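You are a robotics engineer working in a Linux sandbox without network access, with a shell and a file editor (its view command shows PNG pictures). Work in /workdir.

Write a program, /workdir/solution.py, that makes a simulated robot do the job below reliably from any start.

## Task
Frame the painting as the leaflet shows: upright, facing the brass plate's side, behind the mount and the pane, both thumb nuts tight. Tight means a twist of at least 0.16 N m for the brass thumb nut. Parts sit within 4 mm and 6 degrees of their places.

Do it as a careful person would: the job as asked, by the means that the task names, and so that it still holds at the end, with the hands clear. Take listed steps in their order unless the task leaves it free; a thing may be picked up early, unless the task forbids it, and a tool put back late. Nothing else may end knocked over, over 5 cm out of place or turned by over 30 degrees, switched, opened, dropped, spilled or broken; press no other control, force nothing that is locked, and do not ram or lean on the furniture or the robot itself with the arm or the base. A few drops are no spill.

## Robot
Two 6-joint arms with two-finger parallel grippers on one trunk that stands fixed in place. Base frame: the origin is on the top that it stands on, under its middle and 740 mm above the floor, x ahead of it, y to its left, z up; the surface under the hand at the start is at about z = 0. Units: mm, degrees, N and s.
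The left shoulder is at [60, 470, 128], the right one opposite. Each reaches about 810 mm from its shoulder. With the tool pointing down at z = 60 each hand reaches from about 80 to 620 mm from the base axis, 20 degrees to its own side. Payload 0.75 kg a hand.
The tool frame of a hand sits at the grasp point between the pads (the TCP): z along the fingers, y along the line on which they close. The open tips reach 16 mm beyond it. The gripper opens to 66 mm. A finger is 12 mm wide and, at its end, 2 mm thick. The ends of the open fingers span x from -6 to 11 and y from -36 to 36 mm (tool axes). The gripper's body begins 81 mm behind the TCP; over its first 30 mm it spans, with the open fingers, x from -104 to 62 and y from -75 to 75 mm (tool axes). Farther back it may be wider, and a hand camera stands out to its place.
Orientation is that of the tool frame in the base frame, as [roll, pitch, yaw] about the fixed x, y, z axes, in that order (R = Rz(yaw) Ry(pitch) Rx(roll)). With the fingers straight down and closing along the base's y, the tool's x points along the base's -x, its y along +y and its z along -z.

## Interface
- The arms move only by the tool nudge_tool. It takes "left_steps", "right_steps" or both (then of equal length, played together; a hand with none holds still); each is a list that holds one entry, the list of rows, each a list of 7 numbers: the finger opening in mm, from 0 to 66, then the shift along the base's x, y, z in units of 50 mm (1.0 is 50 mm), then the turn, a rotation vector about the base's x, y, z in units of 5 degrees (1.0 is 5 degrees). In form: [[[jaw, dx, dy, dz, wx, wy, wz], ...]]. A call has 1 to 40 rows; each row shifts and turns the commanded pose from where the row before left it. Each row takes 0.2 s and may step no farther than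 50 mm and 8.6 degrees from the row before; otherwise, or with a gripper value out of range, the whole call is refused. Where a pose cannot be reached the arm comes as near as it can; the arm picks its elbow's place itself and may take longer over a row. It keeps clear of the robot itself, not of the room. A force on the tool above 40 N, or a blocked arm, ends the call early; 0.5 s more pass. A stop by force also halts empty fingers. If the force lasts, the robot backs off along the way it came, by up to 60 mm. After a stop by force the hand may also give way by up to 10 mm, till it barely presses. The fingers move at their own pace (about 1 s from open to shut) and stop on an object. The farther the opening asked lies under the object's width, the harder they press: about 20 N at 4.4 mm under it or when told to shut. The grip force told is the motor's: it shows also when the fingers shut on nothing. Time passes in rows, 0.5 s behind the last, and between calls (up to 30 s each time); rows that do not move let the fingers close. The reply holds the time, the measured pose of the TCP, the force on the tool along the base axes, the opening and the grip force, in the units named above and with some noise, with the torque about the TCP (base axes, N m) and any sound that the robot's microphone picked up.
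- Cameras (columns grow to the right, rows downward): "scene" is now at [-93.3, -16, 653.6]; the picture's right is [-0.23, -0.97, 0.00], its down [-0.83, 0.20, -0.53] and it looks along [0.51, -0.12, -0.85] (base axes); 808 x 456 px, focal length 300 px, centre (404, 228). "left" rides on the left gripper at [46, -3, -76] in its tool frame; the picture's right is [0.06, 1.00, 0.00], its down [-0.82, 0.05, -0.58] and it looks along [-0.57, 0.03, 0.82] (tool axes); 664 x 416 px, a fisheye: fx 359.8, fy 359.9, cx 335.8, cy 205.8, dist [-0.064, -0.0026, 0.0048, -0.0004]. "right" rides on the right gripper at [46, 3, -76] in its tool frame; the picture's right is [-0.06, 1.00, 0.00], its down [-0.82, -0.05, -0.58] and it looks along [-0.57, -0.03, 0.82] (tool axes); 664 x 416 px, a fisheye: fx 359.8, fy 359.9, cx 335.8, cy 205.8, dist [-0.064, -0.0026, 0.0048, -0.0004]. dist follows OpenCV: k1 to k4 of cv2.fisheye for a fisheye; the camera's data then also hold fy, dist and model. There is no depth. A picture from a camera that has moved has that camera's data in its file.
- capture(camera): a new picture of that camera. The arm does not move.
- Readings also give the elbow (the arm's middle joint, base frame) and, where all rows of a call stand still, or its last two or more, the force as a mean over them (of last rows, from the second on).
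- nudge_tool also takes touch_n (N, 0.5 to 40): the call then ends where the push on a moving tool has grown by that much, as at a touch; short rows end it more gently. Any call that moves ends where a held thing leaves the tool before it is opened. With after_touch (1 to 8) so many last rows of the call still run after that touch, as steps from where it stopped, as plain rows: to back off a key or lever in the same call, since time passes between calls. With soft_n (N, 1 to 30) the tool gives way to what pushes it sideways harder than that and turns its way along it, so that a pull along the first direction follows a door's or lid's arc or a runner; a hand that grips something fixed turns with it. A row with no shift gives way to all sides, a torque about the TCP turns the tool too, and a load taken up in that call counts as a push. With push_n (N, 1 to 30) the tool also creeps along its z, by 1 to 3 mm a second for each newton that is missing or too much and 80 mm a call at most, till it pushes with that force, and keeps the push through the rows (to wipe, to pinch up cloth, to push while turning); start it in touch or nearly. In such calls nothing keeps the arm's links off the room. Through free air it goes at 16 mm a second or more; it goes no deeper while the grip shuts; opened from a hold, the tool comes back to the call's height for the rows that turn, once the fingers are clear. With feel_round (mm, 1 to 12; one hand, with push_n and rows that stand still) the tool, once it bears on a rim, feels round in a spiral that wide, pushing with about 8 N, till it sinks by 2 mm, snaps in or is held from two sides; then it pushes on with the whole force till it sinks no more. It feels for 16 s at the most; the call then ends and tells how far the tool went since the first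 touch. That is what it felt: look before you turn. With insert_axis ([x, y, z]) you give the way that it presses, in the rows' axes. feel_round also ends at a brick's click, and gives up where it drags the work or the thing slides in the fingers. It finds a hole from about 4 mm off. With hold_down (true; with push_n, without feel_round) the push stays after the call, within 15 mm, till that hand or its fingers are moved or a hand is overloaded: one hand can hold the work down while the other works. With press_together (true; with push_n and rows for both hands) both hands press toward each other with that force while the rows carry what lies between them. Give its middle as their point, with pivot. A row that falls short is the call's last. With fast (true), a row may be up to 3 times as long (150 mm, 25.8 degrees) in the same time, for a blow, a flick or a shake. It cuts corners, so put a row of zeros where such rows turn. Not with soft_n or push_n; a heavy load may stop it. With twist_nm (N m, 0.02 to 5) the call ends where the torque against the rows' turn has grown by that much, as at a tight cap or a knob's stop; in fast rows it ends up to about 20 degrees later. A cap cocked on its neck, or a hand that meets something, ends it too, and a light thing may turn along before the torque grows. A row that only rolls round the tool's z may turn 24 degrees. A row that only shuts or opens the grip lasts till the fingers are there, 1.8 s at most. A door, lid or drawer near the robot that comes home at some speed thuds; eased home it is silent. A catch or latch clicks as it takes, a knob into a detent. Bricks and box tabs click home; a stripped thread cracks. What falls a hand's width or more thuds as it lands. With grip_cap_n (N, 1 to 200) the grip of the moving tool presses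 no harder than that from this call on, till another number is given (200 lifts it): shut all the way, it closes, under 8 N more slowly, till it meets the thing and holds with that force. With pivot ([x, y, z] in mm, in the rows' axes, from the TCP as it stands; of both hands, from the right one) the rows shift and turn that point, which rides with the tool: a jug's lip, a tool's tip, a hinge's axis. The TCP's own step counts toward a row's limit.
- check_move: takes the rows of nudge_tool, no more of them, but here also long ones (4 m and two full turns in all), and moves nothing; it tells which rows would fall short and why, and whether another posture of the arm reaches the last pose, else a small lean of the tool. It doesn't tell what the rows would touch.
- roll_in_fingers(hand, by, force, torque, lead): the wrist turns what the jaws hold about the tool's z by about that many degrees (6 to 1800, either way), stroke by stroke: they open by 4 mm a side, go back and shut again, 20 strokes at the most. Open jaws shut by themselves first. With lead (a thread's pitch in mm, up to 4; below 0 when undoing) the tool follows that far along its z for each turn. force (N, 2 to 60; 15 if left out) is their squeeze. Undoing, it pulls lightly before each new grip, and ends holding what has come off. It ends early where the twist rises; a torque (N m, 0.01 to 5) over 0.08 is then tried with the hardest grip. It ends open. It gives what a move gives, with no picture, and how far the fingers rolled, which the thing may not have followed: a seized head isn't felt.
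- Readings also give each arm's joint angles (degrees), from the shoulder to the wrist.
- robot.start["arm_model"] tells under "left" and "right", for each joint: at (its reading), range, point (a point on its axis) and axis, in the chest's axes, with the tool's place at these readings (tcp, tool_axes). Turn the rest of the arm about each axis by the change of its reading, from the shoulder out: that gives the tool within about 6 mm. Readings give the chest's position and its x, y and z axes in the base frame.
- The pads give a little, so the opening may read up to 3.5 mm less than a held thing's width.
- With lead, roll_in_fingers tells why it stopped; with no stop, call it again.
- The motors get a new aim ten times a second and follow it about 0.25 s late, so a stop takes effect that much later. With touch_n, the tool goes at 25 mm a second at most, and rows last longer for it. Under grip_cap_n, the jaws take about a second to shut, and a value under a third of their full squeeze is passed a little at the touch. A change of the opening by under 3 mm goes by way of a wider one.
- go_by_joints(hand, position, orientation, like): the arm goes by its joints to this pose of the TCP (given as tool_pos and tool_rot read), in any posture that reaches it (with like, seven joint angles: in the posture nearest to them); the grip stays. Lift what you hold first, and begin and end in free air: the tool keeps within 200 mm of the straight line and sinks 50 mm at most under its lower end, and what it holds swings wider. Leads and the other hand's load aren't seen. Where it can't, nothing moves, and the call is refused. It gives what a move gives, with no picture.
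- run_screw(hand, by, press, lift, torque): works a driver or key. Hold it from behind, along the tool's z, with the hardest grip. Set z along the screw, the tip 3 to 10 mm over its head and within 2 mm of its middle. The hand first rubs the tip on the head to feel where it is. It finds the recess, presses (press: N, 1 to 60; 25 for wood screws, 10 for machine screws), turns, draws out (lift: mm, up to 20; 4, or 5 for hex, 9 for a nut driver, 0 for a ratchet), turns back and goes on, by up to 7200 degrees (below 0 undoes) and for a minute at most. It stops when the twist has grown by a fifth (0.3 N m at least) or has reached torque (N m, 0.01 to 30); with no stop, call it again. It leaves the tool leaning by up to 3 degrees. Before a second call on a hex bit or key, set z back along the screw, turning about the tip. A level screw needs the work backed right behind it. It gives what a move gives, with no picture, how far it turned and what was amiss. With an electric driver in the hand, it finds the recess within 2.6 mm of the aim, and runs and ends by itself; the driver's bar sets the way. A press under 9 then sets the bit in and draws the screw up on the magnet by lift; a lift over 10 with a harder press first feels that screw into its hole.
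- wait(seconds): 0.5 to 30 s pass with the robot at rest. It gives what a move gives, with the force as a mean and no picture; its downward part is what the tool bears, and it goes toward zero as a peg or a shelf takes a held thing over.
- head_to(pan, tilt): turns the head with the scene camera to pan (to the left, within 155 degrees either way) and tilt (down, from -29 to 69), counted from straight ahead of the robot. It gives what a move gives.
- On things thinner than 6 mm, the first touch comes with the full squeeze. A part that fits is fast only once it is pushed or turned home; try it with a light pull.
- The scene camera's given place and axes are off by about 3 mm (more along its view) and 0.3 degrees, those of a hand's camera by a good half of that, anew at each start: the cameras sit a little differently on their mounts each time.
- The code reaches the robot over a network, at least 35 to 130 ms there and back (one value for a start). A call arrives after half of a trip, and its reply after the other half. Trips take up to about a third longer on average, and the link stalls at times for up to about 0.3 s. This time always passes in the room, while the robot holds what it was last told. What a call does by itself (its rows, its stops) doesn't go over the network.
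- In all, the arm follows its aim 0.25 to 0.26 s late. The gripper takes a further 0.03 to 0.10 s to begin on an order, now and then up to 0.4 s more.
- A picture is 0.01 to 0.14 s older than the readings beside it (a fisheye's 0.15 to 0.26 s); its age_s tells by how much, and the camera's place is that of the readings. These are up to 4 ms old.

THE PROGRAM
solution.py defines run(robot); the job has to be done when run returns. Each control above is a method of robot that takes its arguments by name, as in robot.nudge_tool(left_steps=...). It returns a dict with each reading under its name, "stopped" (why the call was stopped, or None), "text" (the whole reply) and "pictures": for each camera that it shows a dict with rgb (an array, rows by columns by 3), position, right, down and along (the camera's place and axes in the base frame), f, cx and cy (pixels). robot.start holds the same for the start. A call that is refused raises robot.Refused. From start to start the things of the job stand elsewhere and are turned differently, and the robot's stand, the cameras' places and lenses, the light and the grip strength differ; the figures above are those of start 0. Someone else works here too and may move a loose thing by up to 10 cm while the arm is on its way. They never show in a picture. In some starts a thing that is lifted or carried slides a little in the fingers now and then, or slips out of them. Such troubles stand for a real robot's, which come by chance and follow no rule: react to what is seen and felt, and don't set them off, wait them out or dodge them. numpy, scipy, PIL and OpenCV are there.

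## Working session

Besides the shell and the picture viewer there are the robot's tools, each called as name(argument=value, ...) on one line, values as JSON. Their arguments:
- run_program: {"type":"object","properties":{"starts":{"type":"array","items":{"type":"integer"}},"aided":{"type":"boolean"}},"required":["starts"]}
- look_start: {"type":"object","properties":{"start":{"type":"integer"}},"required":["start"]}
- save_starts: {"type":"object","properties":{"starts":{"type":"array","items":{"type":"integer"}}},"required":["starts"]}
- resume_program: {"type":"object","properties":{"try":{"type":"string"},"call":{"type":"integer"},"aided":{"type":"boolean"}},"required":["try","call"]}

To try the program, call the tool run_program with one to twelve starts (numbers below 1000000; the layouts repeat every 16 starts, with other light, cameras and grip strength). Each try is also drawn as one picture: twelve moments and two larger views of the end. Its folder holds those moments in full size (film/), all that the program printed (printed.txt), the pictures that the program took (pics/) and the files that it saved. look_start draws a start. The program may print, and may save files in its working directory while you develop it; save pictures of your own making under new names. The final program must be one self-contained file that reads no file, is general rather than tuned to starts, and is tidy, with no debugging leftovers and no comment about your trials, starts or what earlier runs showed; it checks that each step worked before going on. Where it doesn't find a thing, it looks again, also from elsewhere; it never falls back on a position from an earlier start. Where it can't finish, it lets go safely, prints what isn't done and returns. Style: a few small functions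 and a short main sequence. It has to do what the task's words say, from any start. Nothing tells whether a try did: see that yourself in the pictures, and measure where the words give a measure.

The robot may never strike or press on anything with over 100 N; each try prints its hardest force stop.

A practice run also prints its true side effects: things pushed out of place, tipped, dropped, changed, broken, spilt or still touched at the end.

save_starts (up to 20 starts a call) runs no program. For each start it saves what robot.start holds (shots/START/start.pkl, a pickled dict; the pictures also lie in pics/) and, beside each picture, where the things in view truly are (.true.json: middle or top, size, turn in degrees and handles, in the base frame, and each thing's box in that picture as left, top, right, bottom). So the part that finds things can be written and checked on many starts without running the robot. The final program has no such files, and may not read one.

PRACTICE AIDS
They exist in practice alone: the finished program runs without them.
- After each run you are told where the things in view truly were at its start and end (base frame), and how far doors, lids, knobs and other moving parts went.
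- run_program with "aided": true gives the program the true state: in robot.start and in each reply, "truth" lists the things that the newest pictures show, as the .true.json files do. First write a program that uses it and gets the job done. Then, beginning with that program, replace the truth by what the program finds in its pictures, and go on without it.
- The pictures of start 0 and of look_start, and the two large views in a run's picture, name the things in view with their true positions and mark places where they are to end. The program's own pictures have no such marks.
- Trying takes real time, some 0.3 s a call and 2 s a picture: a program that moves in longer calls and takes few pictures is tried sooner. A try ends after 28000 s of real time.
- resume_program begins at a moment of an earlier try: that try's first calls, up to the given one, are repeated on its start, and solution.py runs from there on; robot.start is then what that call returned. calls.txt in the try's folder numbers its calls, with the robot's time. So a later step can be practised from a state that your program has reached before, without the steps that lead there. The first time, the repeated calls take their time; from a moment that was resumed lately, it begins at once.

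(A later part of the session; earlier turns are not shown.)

```bash
cd /workdir && cat src/a_shapes.py src/b_vision.py
```

```text
"""Assemble the box frame: sides, painting, mount, pane, top rail and two thumb nuts.

Models of the parts are fitted to the edges in the pictures. One Kalman filter holds the poses
of all things together with the errors of the arms and cameras. Lengths are mm, angles degrees.
"""
from copy import copy
from functools import cached_property, partial
from itertools import islice, product
from math import acos, atan2, cos, degrees, hypot, radians, sin
from operator import itemgetter

import cv2
import numpy as np
from scipy.linalg import block_diag
from scipy.spatial.transform import Rotation
from scipy.special import expit

norm = np.linalg.norm
first_item = itemgetter(0)


class Trouble(Exception):
    """A step did not work out; it may be tried again."""


class Missing(Trouble):
    """A thing is nowhere to be seen, so that trying again is of no use."""


# ---------------------------------------------------------------- poses (4 x 4 matrices)

def shift(x=0.0, y=0.0, z=0.0):
    T = np.eye(4)
    T[:3, 3] = x, y, z
    return T


def turn(axis, angle):
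    i, j = {"x": (1, 2), "y": (2, 0), "z": (0, 1)}[axis]
    T = np.eye(4)
    T[i, i] = T[j, j] = cos(radians(angle))
    T[j, i] = sin(radians(angle))
    T[i, j] = -T[j, i]
    return T


def inverse(T):
    U = np.eye(4)
    U[:3, :3] = T[:3, :3].T
    U[:3, 3] = -T[:3, 3] @ T[:3, :3]
    return U


def apply(T, points):
    return np.asarray(points, float) @ T[:3, :3].T + T[:3, 3]


def twist(x):
    """The pose for a shift and a rotation vector."""
    T = shift(*x[:3])
    T[:3, :3] = cv2.Rodrigues(np.radians(np.asarray(x[3:], float)))[0]
    return T


def untwist(T):
    return np.r_[T[:3, 3], Rotation.from_matrix(T[:3, :3]).as_rotvec(degrees=True)]


def lean(T):
    """The angle between a pose's z axis and the vertical."""
    return degrees(acos(min(1.0, abs(T[2, 2]))))


def is_upright(T):
    return T[2, 2] > 0.7


def level(T):
    """The pose set upright on the table."""
    return shift(*T[:2, 3]) @ turn("z", degrees(atan2(T[1, 0], T[0, 0])))


def grid(*axes):
    return np.array(list(product(*axes)), float)


def rings(profile, count):
    """Points round the z axis, one ring for each radius and height."""
    angles = np.arange(count) * 2 * np.pi / count
    return np.array([[(radius * cos(a), radius * sin(a), z) for a in angles] for radius, z in profile])


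DOWN = turn("y", 180)


class Boxes:
    """A set of posed boxes, given as (pose, [(low corner, high corner), ...]) pairs."""

    def __init__(self, groups):
        items = [(T, np.array(box, float)) for T, boxes in groups for box in boxes]
        self.poses = np.array([T @ shift(*box.mean(0)) for T, box in items]).reshape(-1, 4, 4)
        self.half = np.array([abs(box[1] - box[0]) / 2 for _, box in items]).reshape(-1, 1, 3)

    def local(self, points):
        return (points - self.poses[:, None, :3, 3]) @ self.poses[:, :3, :3]

    def distance(self, points):
        gap = np.maximum(abs(self.local(points)) - self.half, 0)
        return np.sqrt((gap * gap).sum(-1).min(initial=1e6))

    def hide(self, points, eye, margin):
        """Which of the points the boxes, grown by the margin, hide from the eye."""
        start = self.local(points)
        way = self.local(eye[None]) - start + 1e-9
        a, b = (-self.half - margin - start) / way, (self.half + margin - start) / way
        near, far = np.minimum(a, b).max(-1), np.maximum(a, b).min(-1)
        return ((near < far) & (far > 0) & (near < 1)).any(0)

    def lowest(self):
        return (self.poses[:, 2, 3] - (abs(self.poses[:, 2, :3]) * self.half[:, 0]).sum(1)).min()

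    def lattices(self):
        steps = grid(*[np.linspace(-1, 1, 5)] * 3)
        return [apply(T, steps * half) for T, half in zip(self.poses, self.half)]


def skin(boxes, step):
    """Points on the faces of the boxes, at most a step apart."""
    found = []
    for low, high in boxes:
        points = grid(*(np.linspace(a, b, int(np.ceil(abs(b - a) / step)) + 1) for a, b in zip(low, high)))
        found.append(points[(np.isclose(points, low) | np.isclose(points, high)).any(1)])
    return np.vstack(found)


# ---------------------------------------------------------------- the parts
# Each origin is at the part's foot. The frame's x runs from its brass plate to its back.

ROD_Y, ROD_TOP, SILL, BED = 86.5, 166.0, 34.0, 36.0
SIDE_HEIGHT, SHEET_HEIGHT, RAIL_HEIGHT, NUT_HEIGHT, LIP = 104.0, 102.0, 21.0, 21.0, 5.0
GROOVE_PITCH, SLOT_PITCH, SLOT_FLOOR = 9.4, 55.0, 14.0
PAD = np.array([3.5, 0, 9])  # the middle of the finger pads, in tool axes


class Shape:
    """What is known of a part: its bulk, its edges, its colours, how it can rest and where it can be gripped."""

    def __init__(self, boxes=(), hull=None, dark=True):
        self.boxes = list(boxes)
        self.hull = hull or self.boxes
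        self.dark = dark
        self.edges = np.zeros((0, 4, 3))
        self.bars = np.zeros((0, 7))
        self.dome = None
        self.glass = False
        self.tints = []
        self.bores = []
        self.grips = []
        self.rests = [np.eye(4)]
        self.tips = np.zeros((1, 3))

    def line(self, a, b, count, face=(0, 0, 0), other_face=(0, 0, 0)):
        """An edge from a to b; the face vectors lead from it across the faces that meet there."""
        a, b = np.array(a, float), np.array(b, float)
        along = (b - a) / norm(b - a)
        new = [(a + t * (b - a), along, face, other_face) for t in np.arange(1, count + 1) / (count + 1)]
        self.edges = np.vstack([self.edges, new])

    def outline(self, low, high, counts):
        """The twelve edges of a box."""
        box = np.array([low, high], float)
        for axis, i, j in product(range(3), (0, 1), (0, 1)):
            u, v = (axis + 1) % 3, (axis + 2) % 3
            ends, faces = box.copy(), np.zeros((2, 3))
            ends[:, u], ends[:, v] = box[i, u], box[j, v]
            faces[0, u], faces[1, v] = box[1 - i, u] - box[i, u], box[1 - j, v] - box[j, v]
            if counts[axis]:
                self.line(*ends, counts[axis], *faces)

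    def circle(self, centre, radius, count):
        for angle in np.arange(count) * 360 / count:
            out, along = turn("z", angle)[:3, :2].T
            self.edges = np.vstack([self.edges, [(centre + radius * out, along, -radius * out, -radius * out)]])

    def bar(self, a, b, radius, count):
        along = np.subtract(b, a) / norm(np.subtract(b, a))
        self.bars = np.vstack([self.bars, [[*p, *along, radius] for p in np.linspace(a, b, count)]])

    def grip(self, point, width, opening, headings, tilts, cost=0.0):
        for heading, tilt in product(headings, sorted({s * tilt % 360 for tilt in tilts for s in (1, -1)})):
            pose = shift(*point) @ turn("z", heading) @ turn("y", -tilt) @ DOWN @ shift(*-PAD)
            self.grips.append(Grip(pose, width, opening, cost))

    def may_fall(self, *attitudes):
        """Besides upright it may rest in these attitudes; each rest has its middle over the origin."""
        middle, points = np.mean(self.hull[0], 0), self.skin if self.dome is None else self.dome
        poses = [T @ shift(*-middle) for T in (np.eye(4), *attitudes)]
        self.rests = [shift(z=-apply(T, points)[:, 2].min()) @ T for T in poses]

    def resting(self, pose):
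        """The spot on the table and the rest that together come nearest to the pose."""
        rest = max(self.rests, key=lambda rest: rest[2, :3] @ pose[2, :3])
        return level(pose @ inverse(rest)), rest

    def headings(self, rest, step):
        """The turns about the vertical that make a difference in the rest."""
        return [0] if self.dome is not None and lean(rest) < 45 else range(0, 360, step)

    def samples(self, eye, pixel):
        """The edge points as seen from the eye: place, direction and the two face vectors."""
        found = [self.edges]
        if len(self.bars):
            at, along = self.bars[:, :3], self.bars[:, 3:6]
            across = np.cross(along, at - eye)
            across /= norm(across, axis=1, keepdims=True)
            radius = self.bars[:, 6] * (abs(across[:, 0]) if self.glass else 1)
            across *= np.maximum(radius, 1.25 * pixel)[:, None]
            found += [np.stack([at + s * across, along, -2 * s * across, -2 * s * across], 1)[radius > 0.15 * pixel]
                      for s in (1, -1)]
        if self.dome is not None:
            found.append(self.silhouette(eye))
        return np.vstack(found)

    def silhouette(self, eye, count=36):
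        """Evenly spaced edge points round the outline of a turned part."""
        sight, u, v = np.linalg.svd([self.dome.mean(0) - eye])[2]
        flat = (self.dome - eye) @ np.c_[u, v] / abs((self.dome - eye) @ sight)[:, None]
        loop = cv2.convexHull(np.float32(flat * 1000), returnPoints=False).ravel()
        loop = np.r_[loop, loop[0]]
        way = np.r_[0, norm(np.diff(flat[loop], axis=0), axis=1).cumsum()]

        def along(values, lead):
            places = (np.arange(count) + lead) * way[-1] / count
            return np.transpose([np.interp(places, way, column) for column in values[loop].T])

        tangents = along(flat, 0.9) - along(flat, 0.1)
        tangents /= norm(tangents, axis=1, keepdims=True)
        inward = 10 * tangents @ [v, -u]
        return np.stack([along(self.dome, 0.5), tangents @ [u, v], inward, inward], 1)

    @cached_property
    def skin(self):
        return skin(self.hull, 14)


class Grip:
    """A pose of the tool in a part's frame, with the part's width there and the opening to come with."""

    def __init__(self, pose, width, opening, cost):
        self.pose, self.width, self.opening, self.cost = pose, width, opening, cost


TILTS = (0, 10, 20, 28, 36)


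def plinth_shape():
    slate = (-42.9, -118, 0), (42.9, 118, 20)
    rods = [((-1.8, y - 1.8, SILL), (1.8, y + 1.8, ROD_TOP)) for y in (ROD_Y, -ROD_Y)]
    lips = [((s * 20, -99, SILL), (s * 22, 99, 38.8)) for s in (1, -1)]
    shape = Shape([slate, ((-22, -99, 20), (22, 99, SILL)), ((-13, -78, SILL), (13, 78, 38.5))] + lips + rods,
                  [slate, ((-22, -99, 20), (22, 99, 39))] + rods)
    shape.outline(*slate, (10, 20, 2))
    for s in (1, -1):
        shape.line((s * 22, -99, 20), (s * 22, 99, 20), 16, (s * 21, 0, 0), (0, 0, 19))
        shape.line((s * 22, -99, 38.8), (s * 22, 99, 38.8), 16)
        shape.line((-18, s * 99, 20), (18, s * 99, 20), 5, (0, s * 19, 0), (0, 0, 14))
        shape.line((-18, s * 99, SILL), (18, s * 99, SILL), 5)
        shape.bar((0, s * ROD_Y, 42), (0, s * ROD_Y, 162), 2.55, 14)
    shape.tints = [("slate", grid((-38, 0, 38), (-112, 112), [20])), ("slate", grid([-35], (-70, 0, 70), [20])),
                   ("walnut", grid((-15, 15), (-93, -50, 0, 50, 93), [35])), ("brass", grid([-43], (-15, 0, 15), [10]))]
    shape.dark = False
    return shape


def side_shape():
    top = SIDE_HEIGHT
    ribs = [(-17, -11.6), (-7.2, -2.2), (2.2, 7.2), (11.6, 17)]
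    shape = Shape([((-8.5, -17, 0), (8.5, 17, top))] + [((-16.5, a, 0), (-8.5, b, top - 3)) for a, b in ribs]
                  + [((-16.5, s * 14, 0), (-8.5, s * 17, top)) for s in (1, -1)],
                  [((-16.5, -17, 0), (8.5, 17, top))])
    for z, along in ((0, (0, 0, top)), (top, (0, 0, -top))):
        shape.line((8.5, -17, z), (8.5, 17, z), 9, (-17, 0, 0), along)
        shape.circle(np.array([0, 0, z]), 3.9, 10)
        for s in (1, -1):
            shape.line((-16.5, s * 17, z), (8.5, s * 17, z), 7, (0, -s * 34, 0), along)
            shape.line((-16.5, s * 14, z), (-16.5, s * 17, z), 1, (25, 0, 0), along)
            shape.line((-16.5, s * 3.7, z), (-16.5, s * 5.7, z), 1, (25, 0, 0), along)
        for y in (-GROOVE_PITCH, 0, GROOVE_PITCH):
            shape.line((-8.5, y - 2, z), (-8.5, y + 2, z), 1, (17, 0, 0), along)
    for s in (1, -1):
        shape.line((8.5, s * 17, 0), (8.5, s * 17, top), 12, (-25, 0, 0), (0, -s * 34, 0))
        shape.line((-16.5, s * 17, 0), (-16.5, s * 17, top), 12, (25, 0, 0), (0, -s * 34, 0))
        for y, rib in ((2.2, 5), (7.2, -5), (11.6, 5.4)):
            shape.line((-16.5, s * y, 0), (-16.5, s * y, top), 4, (0, s * rib, 0), (0, -s * rib, 0))
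    shape.tints = [("walnut", grid((-14, -4, 6), (-14, 0, 14), (3, 27, 52, 77, 101)))]
    shape.grip((-3, 0, top - 19), 34, 58, (0, 180), TILTS)
    shape.grip((-4, 0, top - 19), 25, 50, (90, 270), (0, 15), cost=4)
    for width, headings in ((34, (0, 180)), (25, (90, 270))):
        shape.grip((-4, 0, top - 32), width, width + 24, headings, (55, 65, 75, 90), cost=2)
        for z in (20, top / 2, top - 20):
            shape.grip((-4, 0, z), width, width + 12, headings, (90, 110), cost=3)
    shape.bores = [(shift(z=top), 3.9)]
    shape.may_fall(*(turn(axis, angle) for axis in "xy" for angle in (90, -90)))
    return shape


def sheet_shape(kind):
    top = SHEET_HEIGHT
    plate = (-1.5, -76, 0), (1.5, 76, top)
    shape = Shape([plate] if kind == "painting" else [], [plate], dark=False)
    if kind == "pane":
        shape.glass = shape.dark = True
        for s, z in ((1, 0), (-1, top)):
            shape.bar((0, -72, z), (0, 72, z), 1.5, 13)
            shape.bar((0, s * 76, 5), (0, s * 76, top - 5), 1.5, 7)
            for y in (-76.5, 76.5):
                shape.line((-1, y, z), (1, y, z), 3, (0, -y, 0), (0, -y, 0))
        shape.tints = [("glass", grid([0], np.linspace(-72, 72, 9), [top - 1]))]
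    else:
        shape.outline(*plate, (1, 18, 13))
    if kind == "mount":
        shape.outline((-1.5, -55, 18), (1.5, 55, top - 18), (0, 9, 6))
        shape.boxes = [((-1.5, s * 55, 0), (1.5, s * 76, top)) for s in (1, -1)]
        shape.boxes += [((-1.5, -76, z), (1.5, 76, z + 18)) for z in (0, top - 18)]
        shape.tints = [("cream", np.vstack([grid([0], (-70, -35, 0, 35, 70), [94]), grid([0], (-68, 68), (50, 72))]))]
    if kind == "painting":
        shape.tints = [("brass", grid([-1.5], (-70, -35, 0, 35, 70), [36]))]
    shape.grip((0, 0, top - 10), 3, 24, (90, 270), TILTS)
    shape.tips = grid([0], (-73, 73), [0])
    return shape


def rail_shape():
    top = RAIL_HEIGHT
    lips = [((s * 20, -99, 0), (s * 22, 99, LIP + 1)) for s in (1, -1)]
    shape = Shape([((-22, -99, LIP), (22, 99, top))] + lips, [((-22, -99, 0), (22, 99, top))])
    for s in (1, -1):
        shape.circle(np.array([0, s * ROD_Y, top]), 3.5, 8)
        shape.line((s * 22, -99, top), (s * 22, 99, top), 24, (-s * 44, 0, 0), (0, 0, -top))
        shape.line((s * 22, -99, 0), (s * 22, 99, 0), 18, (-s * 44, 0, 0), (0, 0, top))
        shape.line((-22, s * 99, top), (22, s * 99, top), 9, (0, -s * 99, 0), (0, 0, LIP - top))
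        shape.line((-18, s * 99, LIP), (18, s * 99, LIP), 6, (0, -s * 99, 0), (0, 0, top - LIP))
        for t in (1, -1):
            shape.line((s * 22, t * 99, 0), (s * 22, t * 99, top), 3, (-s * 44, 0, 0), (0, -t * 99, 0))
    shape.tints = [("walnut", grid((-19, 0, 19), np.linspace(-96, 96, 7), (3, 19)))]
    shape.grip((0, 0, 12.5), 44, 66, (90, 270), TILTS)
< truncated lines 347-480 >
...0) & (self.read(self.free, pixels) > 0)
        colours = self.read(self.image, pixels[bench] if bench.sum() > 50 else pixels)
        warmth = colours[:, 0] * 1.5 - colours[:, 2]
        table = np.median(colours[warmth >= np.median(warmth)], 0)
        red, light, blue = np.moveaxis(np.log((self.image + 4) / (table + 4)), -1, 0)
        red, yellow = red - light, light - blue
        grey = expit((-yellow - 0.1) / 0.025)
        glare = 0.7 * expit((light - 0.25) / 0.03)
        return {"walnut": expit((red - 0.06) / 0.025) * expit((-light - 0.3) / 0.08) * expit((0.42 - yellow) / 0.06),
                "brass": np.maximum(expit((yellow - 0.3) / 0.07) * expit((light + 2) / 0.1), glare),
                "slate": grey * expit((-light - 0.4) / 0.06) * expit((light + 1.4) / 0.1),
                "paper": grey * expit((light + 0.6) / 0.08),
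                "cream": expit((-yellow - 0.04) / 0.015) * expit((light + 0.8) / 0.08),
                "glass": expit((0.6 * yellow - red - 0.04) / 0.012) * expit((-red - 0.02) / 0.012)
                * expit((light + 0.9) / 0.08),
                "table": (abs(red) < 0.06) & (abs(yellow) < 0.09) & (light > -0.9)}

    @cached_property
    def rims(self):
        """The same view in which only green shows, as darkness: the rim of the pane is green."""
        view = copy(self)
        view.__dict__.pop("slopes", None)
        view.image = np.dstack([100 + np.log(self.image + 40) @ np.float32([195, -260, 65])] * 3).clip(0)
        return view

    def nearest_edges(self, pixels, normals, darker, spread):
        """For each point, how far along its normal the likeliest edge lies, and how strong it is."""
        reach = np.ceil(2.5 * spread + 1.5)
        steps = np.arange(-reach, reach + 0.1, 0.5)
        sideways = normals[:, None, None, ::-1] * (1, -1) * np.array([-1.3, 0, 1.3])[:, None, None]
        where = pixels[:, None, None] + normals[:, None, None] * steps[:, None] + sideways
        strips = cv2.remap(self.image, where.reshape(len(pixels), -1, 2).astype(np.float32), None,
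                           cv2.INTER_CUBIC, borderMode=cv2.BORDER_REPLICATE).reshape(len(pixels), 3, -1, 3).mean(1)
        slope = strips[:, 2:] - strips[:, :-2]
        size = norm(slope, axis=-1)
        middle = size[:, 1:-1]
        strength = middle / (middle + 3 + 0.035 * strips[:, 2:-2].mean(-1))
        strength = strength * np.where(slope[:, 1:-1].sum(-1) * darker[:, None] > 0, 0.6, 1)
        peaks = (middle > size[:, :-2]) & (middle >= size[:, 2:])
        score = peaks * strength ** 2 * np.exp(-0.5 * (steps[2:-2] / spread) ** 2)
        i, j = np.arange(len(pixels)), score.argmax(1)
        a, b, c = size[i, j], size[i, j + 1], size[i, j + 2]
        offset = steps[j + 2] + 0.25 * np.clip((a - c) / (a - 2 * b + c - 1e-9), -1, 1)
        return offset, strength[i, j] * (score[i, j] > 0.015)


class Fit:
    """A shape's pose in one view, found from a guess (in camera axes) and that guess's covariance."""

    def __init__(self, view, shape, guess, covariance, screens):
        self.view = view.rims if shape.glass else view
        self.shape, self.guess, self.screens = shape, guess, screens
        self.root = np.linalg.cholesky(covariance + 1e-6 * np.eye(6))
        self.bulk = Boxes([(np.eye(4), shape.boxes)])
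        self.eye = view.camera.eye()
        self.pose, self.quality, self.rows, self.misses = guess, 0.0, None, None
        *self.expected, self.share = self.edges(guess)

    def edges(self, pose):
        """The visible edge points: pixels, normals, darker sides, motion with the pose, and their share of all."""
        view, eye = self.view, inverse(pose)[:3, 3]
        samples = self.shape.samples(eye, norm(eye) / view.focal[0])
        at, along, face, other_face = np.moveaxis(samples[~self.bulk.hide(samples[:, 0], eye, -0.2)], 1, 0)
        pixels = view.project(apply(pose, at))

        def motion(way):
            return (view.project(apply(pose, at + 0.02 * way)) - pixels) / 0.02

        normals = motion(along)[:, ::-1] * (-1, 1)
        normals /= norm(normals, axis=1, keepdims=True) + 1e-9
        a, b = (motion(face) * normals).sum(1), (motion(other_face) * normals).sum(1)
        distinct = (a * b >= 0) | (np.minimum(abs(a), abs(b)) > 3)
        keep = distinct & (view.read(view.free, pixels) > 0)
        keep &= ~self.screens.hide(apply(self.eye @ pose, at), self.eye[:3, 3], 0.5)
        darker = np.sign(a) * (a * b > 0) * self.shape.dark
        ways = list(np.eye(3)) + [np.cross(np.radians(axis), at) for axis in np.eye(3)]
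        flow = np.stack([motion(way) for way in ways], -1)
        return pixels[keep], normals[keep], darker[keep], flow[keep], keep.sum() / max(distinct.sum(), 1)

    def candidates(self, draws):
        """Poses worth refining, from a random search that narrows from coarse to fine."""
        pixels, normals, darker, flow = self.expected
        if len(pixels) < 8:
            return []
        every = slice(None, None, 1 + len(pixels) // 110)
        pixels, normals, darker, flow = pixels[every], normals[every], darker[every], flow[every] @ self.root
        across = np.einsum("ni,nij->nj", normals, flow)
        _, reach, axes = np.linalg.svd(across / np.sqrt(len(across)), full_matrices=False)
        if reach[0] < 0.8:
            return [self.guess]
        random = np.random.default_rng(0)
        best = np.zeros((1, 6))
        for level, step in ((0 if reach[0] > 4 else 1, 1e3), (1, 3.0), (1, 1.5), (2, 0.8)):
            noise = random.normal(size=(draws, 6)) * np.minimum(step / (reach + 1e-9), 1.2 if step > 9 else 0.4) @ axes
            tries = np.vstack([best, best[random.integers(len(best), size=draws)] + noise])
            slopes = self.view.read(self.view.slopes[level], pixels + np.moveaxis(flow @ tries.T, -1, 0))
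            slope = slopes[..., :3] * normals[:, :1] + slopes[..., 3:] * normals[:, 1:]
            size = norm(slope, axis=-1)
            score = (size / (size + 0.12) * np.where(slope.sum(-1) * darker > 0, 0.5, 1)).mean(1)
            ranked = tries[np.argsort(0.003 * (tries ** 2).sum(1) - score)[:200]]
            best = spaced(ranked, ranked @ axes.T * reach, 1.5, 8)
        return [self.guess] + [self.guess @ twist(self.root @ x) for x in best[:2]]

    def refine(self, pose):
        prior = np.linalg.inv(self.root)
        for spread in (2.2, 1.6, 1.2, 1.0, 1.0):
            pixels, normals, darker, flow, _ = self.edges(pose)
            if len(pixels) < 8:
                return
            offsets, strength = self.view.nearest_edges(pixels, normals, darker, spread)
            across = np.einsum("ni,nij->nj", normals, flow)
            drift, misses = prior @ untwist(inverse(self.guess) @ pose), offsets
            for _ in range(3):
                weights = strength / np.hypot(0.5 * spread, misses) / np.sqrt(1 + len(pixels) / 60)
                step = np.linalg.lstsq(np.vstack([across * weights[:, None], prior]),
                                       np.r_[offsets * weights, -drift], rcond=None)[0]
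                misses = offsets - across @ step
            pose = pose @ twist(step)
        hits = np.clip(strength / 0.5, 0, 1) ** 2 * np.exp(-0.5 * (misses / 0.7) ** 2)
        quality = hits.sum() / (max(len(hits), len(self.expected[0])) + 4) - 0.004 * norm(drift) ** 2
        if quality > self.quality:
            self.pose, self.quality = pose, quality
            basis, self.rows = np.linalg.qr(across * weights[:, None])
            self.misses = basis.T @ (misses * weights)

    def solve(self, draws=700):
        for pose in self.candidates(draws):
            self.refine(pose)
        return self


def spaced(items, places, gap, count):
    """The first few items whose places lie at least a gap apart."""
    chosen, left = [], np.arange(len(items))
    while len(left) and len(chosen) < count:
        chosen.append(left[0])
        left = left[norm(places[left] - places[left[0]], axis=1) > gap]
    return items[chosen]


def colour_score(view, shape, pose, open_ground, offsets=np.zeros((1, 3))):
    """How well the colours speak for the shape at the pose moved by each offset, from -1 to 1."""
    total = 0
    for tint, points in shape.tints:
        pixels = view.pixels(apply(pose, points) + offsets[:, None])
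        total += ((2 * view.read(view.tints[tint], pixels) - 1) * view.read(open_ground, pixels)).sum(1)
    return total / sum(len(points) for _, points in shape.tints)


def bore_score(view, shape, pose):
    """How clearly a bore that should be in plain sight shows as a dark ring, from -1 to 1."""
    for mouth, radius in shape.bores:
        eye = (inverse(pose @ mouth) @ view.camera.eye())[:3, 3]
        pixels = view.pixels(apply(pose @ mouth, rings([(k * radius, 0) for k in (*np.arange(6, 13) / 10, 1.5)], 16)))
        if eye[2] > 0.35 * norm(eye) and radius * view.focal[0] > 3 * norm(eye) and view.read(view.free, pixels).all():
            light = np.log(view.read(view.image, pixels).sum(-1) + 20)
            return np.clip((np.percentile(light[-1] - light[:-1].min(0), 25) - 0.25) / 0.08, -1, 1)
    return 0.0


def bare_table(view, taken):
    """The part of the picture that shows the table top and none of the given boxes."""
    table = cv2.morphologyEx(view.tints["table"].astype(np.uint8), cv2.MORPH_OPEN, np.ones((7, 7), np.uint8))
    pixels = np.argwhere(table[::3, ::3])[:, ::-1] * 3
    x, y, _ = view.on_plane(pixels, 0).T
    ground = np.zeros_like(table)
    near = pixels[(x > -200) & (x < 800) & (abs(y) < 700)].astype(np.int32)
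    if len(near):
        cv2.fillConvexPoly(ground, cv2.convexHull(near), 1)
    back = inverse(view.camera.eye())
    for points in taken.lattices():
        points = apply(back, points)
        ahead = points[points[:, 2] > 0.25 * norm(points, axis=1)]
        if len(ahead):
            polygon = cv2.convexHull(np.rint(view.project(ahead)).astype(np.int32))
            cv2.fillConvexPoly(ground, polygon, 0)
            cv2.polylines(ground, [polygon], True, 0, 2)
    return ground * view.free


def colour_guesses(view, shape, rest, ground, count):
    """The poses on the table at which the colours speak most for the shape, resting as given."""
    if not shape.tints:
        return []
    tint, points = shape.tints[0]
    anchor = points[len(points) // 2]
    pixels = np.argwhere((view.tints[tint] > 0.5) & (ground > 0))[:, ::-1]
    if not len(pixels):
        return []
    extent = norm(np.ptp(apply(rest, np.vstack([p for _, p in shape.tints]))[:, :2], axis=0))
    step = np.clip(extent / 50, 2.5, 7)
    spots = np.unique(np.rint(view.on_plane(pixels, apply(rest, anchor)[2]) / step), axis=0) * step
    found = []
    for yaw in shape.headings(rest, 4 if extent > 95 else 15):
        pose = turn("z", yaw) @ rest
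        offsets = (spots - apply(pose, anchor)) * (1, 1, 0)
        scores = colour_score(view, shape, pose, ground, offsets)
        found.append(np.c_[scores, offsets[:, :2], np.full(len(scores), yaw)][scores > -0.2])
    found = np.vstack(found)
    found = found[np.argsort(-found[:, 0])[:4000]]
    heading = np.radians(found[:, 3:])
    places = np.c_[found[:, 1:3], np.cos(heading) * extent / 2, np.sin(heading) * extent / 2]
    return [shift(x, y) @ turn("z", yaw) @ rest for _, x, y, yaw in spaced(found, places, 4 * step, count)]


# ---------------------------------------------------------------- what the robot believes

class Belief:
    """A Kalman filter over all small corrections: of the arms, the cameras and the things."""

    def __init__(self):
        self.mean, self.cov = np.zeros(0), np.zeros((0, 0))

    def add(self, sigma):
        part = np.arange(len(self.mean), len(self.mean) + len(sigma))
        self.mean = np.r_[self.mean, np.zeros(len(sigma))]
        self.cov = block_diag(self.cov, np.diag(np.square(sigma)))
        return part

    def reset(self, part, sigma):
        self.mean[part] = self.cov[part] = self.cov[:, part] = 0
        self.cov[part, part] = np.square(sigma)

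    def blur(self, part, covariance):
        self.cov[np.ix_(part, part)] += covariance

    def slope(self, pose, parts):
        """How the result of pose() moves, in its own axes, with each of the named corrections."""
        back, slope = inverse(pose()), np.zeros((6, len(self.mean)))
        for k in np.unique(parts):
            self.mean[k] += 1e-3
            D = back @ pose()
            self.mean[k] -= 1e-3
            slope[:, k] = np.r_[D[:3, 3], np.degrees([D[2, 1], D[0, 2], D[1, 0]])] / 1e-3
        return slope

    def doubt(self, pose, parts):
        slope = self.slope(pose, parts)
        return slope @ self.cov @ slope.T

    def update(self, pose, parts, seen, rows, misses=0.0):
        """Take in that rows times the twist from seen to pose() equals misses, with unit noise."""
        before = self.mean.copy()
        noise = np.eye(len(rows)) + rows @ rows.T * 0.1 ** 2
        for _ in range(3):
            H = rows @ self.slope(pose, parts)
            gain = np.linalg.solve(H @ self.cov @ H.T + noise, H @ self.cov).T
            news = misses - rows @ untwist(inverse(seen) @ pose()) + H @ (self.mean - before)
            self.mean = before + gain @ news
        kept = np.eye(len(before)) - gain @ H
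        self.cov = kept @ self.cov @ kept.T + gain @ noise @ gain.T


class Thing:
    """A part whose pose is known relative to its parent: the table (None), an arm or another thing."""

    def __init__(self, name, shape, belief):
        self.name, self.shape, self.belief = name, shape, belief
        self.part = belief.add(np.ones(6))
        self.parent = self.place = self.grip = self.last_foot = None

    def forget(self):
        self.parent = self.place = self.grip = None

    @property
    def known(self):
        return self.place is not None and (not isinstance(self.parent, Thing) or self.parent.known)

    def pose(self):
        local = self.place @ twist(self.belief.mean[self.part])
        return self.parent.pose() @ local if self.parent else local

    def on_table(self):
        spot, rest = self.shape.resting(self.pose())
        return spot @ rest

    def parts(self):
        return np.r_[self.part, self.parent.parts()] if self.parent else self.part

    def put(self, pose, sigma, parent=None, axes=None):
        """Believe it at the pose; the sigmas count along the given axes, by default the base's."""
        self.parent, self.place = parent, inverse(parent.pose()) @ pose if parent else pose
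        self.last_foot = pose[:2, 3]
        self.belief.reset(self.part, np.zeros(6))
        self.belief.blur(self.part, spread(pose, sigma, axes))


def spread(pose, sigma, axes=None):
    """The covariance in a pose's own axes of shifts along, and turns about, other axes."""
    T = inverse(pose) @ (shift(*pose[:3, 3]) if axes is None else axes)
    R = T[:3, :3]
    carry = np.block([[R, np.radians(np.cross(T[:3, 3], R.T).T)], [np.zeros((3, 3)), R]])
    return carry @ np.diag(np.square(sigma)) @ carry.T
```

```bash
cd /workdir && sed -n 345,411p src/a_shapes.py; sed -n 1,72p src/b_vision.py
```

```text
    shape.tints = [("walnut", grid((-19, 0, 19), np.linspace(-96, 96, 7), (3, 19)))]
    shape.grip((0, 0, 12.5), 44, 66, (90, 270), TILTS)
    shape.tips = grid([0], (-ROD_Y, ROD_Y), [LIP])
    return shape


def nut_shape():
    shape = Shape([((-6, -6, 3), (6, 6, 17)), ((-11, -11, 0), (11, 11, 1))],
                  [((-12, -12, 0), (12, 12, NUT_HEIGHT))], dark=False)
    shape.circle(np.zeros(3), 3.7, 14)
    shape.circle(np.zeros(3), 9.6, 18)
    shape.dome = np.vstack(rings([(9.7, 0), (11.8, 5.3), (11.8, 15.4), (8.8, 19.5), (5, NUT_HEIGHT)], 48))
    shape.tints = [("brass", np.vstack([grid((-6, 6), (-6, 6), (6, 14)), grid([0], (-8, 8), [10])]))]
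    shape.grip((0, 0, 9), 24, 48, range(0, 360, 30), (0, 20, 160, 180))
    shape.grip((0, 0, 10), 24, 48, (0, 180), (38, 52, 70, 90, 110, 128, 142), cost=2)
    shape.bores = [(DOWN, 3.7)]
    shape.may_fall(turn("y", 90), turn("y", 125), DOWN)
    return shape


def block_shape():
    box = (-75, -50, 0), (75, 50, 30)
    shape = Shape([box], dark=False)
    shape.outline(*box, (12, 10, 2))
    return shape


def leaflet_shape():
    def on_page(heights, ys):
        return grid(heights, ys) @ np.array([(143, 0, 265), (0, 1, 0)])

    shape = Shape([], [((18 * k, -210, 0), (193, 210, 33 * (k + 1))) for k in range(8)], dark=False)
    shape.skin = on_page(np.linspace(0, 1, 11), range(-210, 211, 30))
    corners = on_page((0.003, 1), (-210, 210))
    for a, b in ((0, 1), (1, 3), (3, 2), (2, 0)):
        shape.line(corners[a], corners[b], 20)
    shape.tints = [("walnut", on_page((0.13, 0.19), range(-140, -50, 20))),
                   ("paper", on_page((0.03, 0.3, 0.6, 0.9), (-204, 204))), ("paper", on_page([0.97], (-100, 0)))]
    return shape


def finger_outline(opening, side):
    """A finger's outline as its hand's camera sees it, in tool axes."""
    points = [(24, 62, -36), (24, 17, -33), (17.6, 21.8, -29.4), (8.4, 2.7, 16), (9.2, 0.1, 16.6), (-1.4, 0, 16.3),
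              (-15.5, 3.9, -22.9), (-24.6, 6.4, -47.6), (-33, 8.5, -72), (-10, 62, -72)]
    return (np.array(points) + (0, opening / 2, 0)) * (1, side, 1)


def fingers_shape(opening):
    shape = Shape(dark=False)
    for side, (k, count) in product((1, -1), ((2, 14), (4, 5), (5, 10), (6, 8))):
        shape.line(*finger_outline(opening, side)[k:k + 2], count)
    return shape


def joined(parts):
    """One shape out of (pose, shape) pairs."""
    whole = Shape(dark=False)
    for T, shape in parts:
        offset = T[:3, 3]
        whole.boxes += [np.array(box) + offset for box in shape.boxes]
        whole.edges = np.vstack([whole.edges, shape.edges + np.vstack([offset, np.zeros((3, 3))])])
        whole.bars = np.vstack([whole.bars, shape.bars + np.r_[offset, np.zeros(4)]])
        whole.tints += [(tint, points + offset) for tint, points in shape.tints]
    return whole


# ---------------------------------------------------------------- pictures

class View:
    """One picture with its lens, and the camera that took it."""

    def __init__(self, picture, camera):
        self.camera = camera
        self.focal = np.array([picture["f"], picture.get("fy", picture["f"])])
        self.centre = np.array([picture["cx"], picture["cy"]])
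        self.lens = picture["dist"] if picture.get("model") == "fisheye" else None
        self.image = cv2.GaussianBlur(np.asarray(picture["rgb"], np.float32), (0, 0), 0.7)
        self.size = np.array(self.image.shape[1::-1])
        self.free = np.zeros(self.image.shape[:2], np.uint8)
        self.free[4:-4, 4:-4] = 1

    def bend(self, angle):
        square = angle * angle
        return 1 + square * np.polyval(self.lens[::-1], square)

    def project(self, points):
        """Pixels of points given in the camera's axes."""
        if self.lens is None:
            return points[..., :2] / np.maximum(points[..., 2:], 1) * self.focal + self.centre
        radius = norm(points[..., :2], axis=-1, keepdims=True) + 1e-9
        angle = np.arctan2(radius, points[..., 2:])
        return points[..., :2] * angle * self.bend(np.minimum(angle, 1.5)) / radius * self.focal + self.centre

    def on_plane(self, pixels, height):
        """Where the pixels' rays meet a level plane."""
        flat = (pixels - self.centre) / self.focal
        rays = np.c_[flat, np.ones(len(flat))]
        if self.lens is not None:
            angle = radius = norm(flat, axis=1, keepdims=True) + 1e-9
            for _ in range(8):
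                angle = radius / self.bend(angle)
            rays = np.c_[flat / radius * np.sin(angle), np.cos(angle)]
        eye = self.camera.eye()
        rays = rays @ eye[:3, :3].T
        return eye[:3, 3] + rays * (height - eye[2, 3]) / np.minimum(rays[:, 2:], -1e-3)

    def pixels(self, points):
        return self.project(apply(inverse(self.camera.eye()), points))

    def read(self, layer, pixels):
        u = np.clip(np.rint(pixels), 0, self.size - 1).astype(int)
        return layer[u[..., 1], u[..., 0]]

    def cover(self, outline):
        """Leave out what lies behind an outline given in the camera's axes."""
        dense = np.vstack([np.linspace(a, b, 6) for a, b in zip(outline, np.roll(outline, -1, 0))])
        polygon = [np.rint(self.project(dense)).astype(np.int32)]
        cv2.fillPoly(self.free, polygon, 0)
        cv2.polylines(self.free, polygon, True, 0, 7)

    @cached_property
    def slopes(self):
        """The colour gradients at three scales, coarse to fine."""
        levels = []
        for blur in (3.0, 1.7, 0.8):
            smooth = cv2.GaussianBlur(np.log(self.image + 25), (0, 0), blur) * hypot(blur, 1) / 8
            levels.append(np.dstack([cv2.Sobel(smooth, -1, 1, 0), cv2.Sobel(smooth, -1, 0, 1)]))
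        return levels

    @cached_property
    def tints(self):
        """For each material, how well each pixel's colour fits it, judged against the table's colour."""
        pixels = grid(range(0, self.size[0], 6), range(0, self.size[1], 6))
        x, y, _ = self.on_plane(pixels, 0).T
        bench = (x > 0) & (x < 550) & (abs(y) < 520) & (self.read(self.free, pixels) > 0)
        colours = self.read(self.image, pixels[bench] if bench.sum() > 50 else pixels)
        warmth = colours[:, 0] * 1.5 - colours[:, 2]
        table = np.median(colours[warmth >= np.median(warmth)], 0)
```

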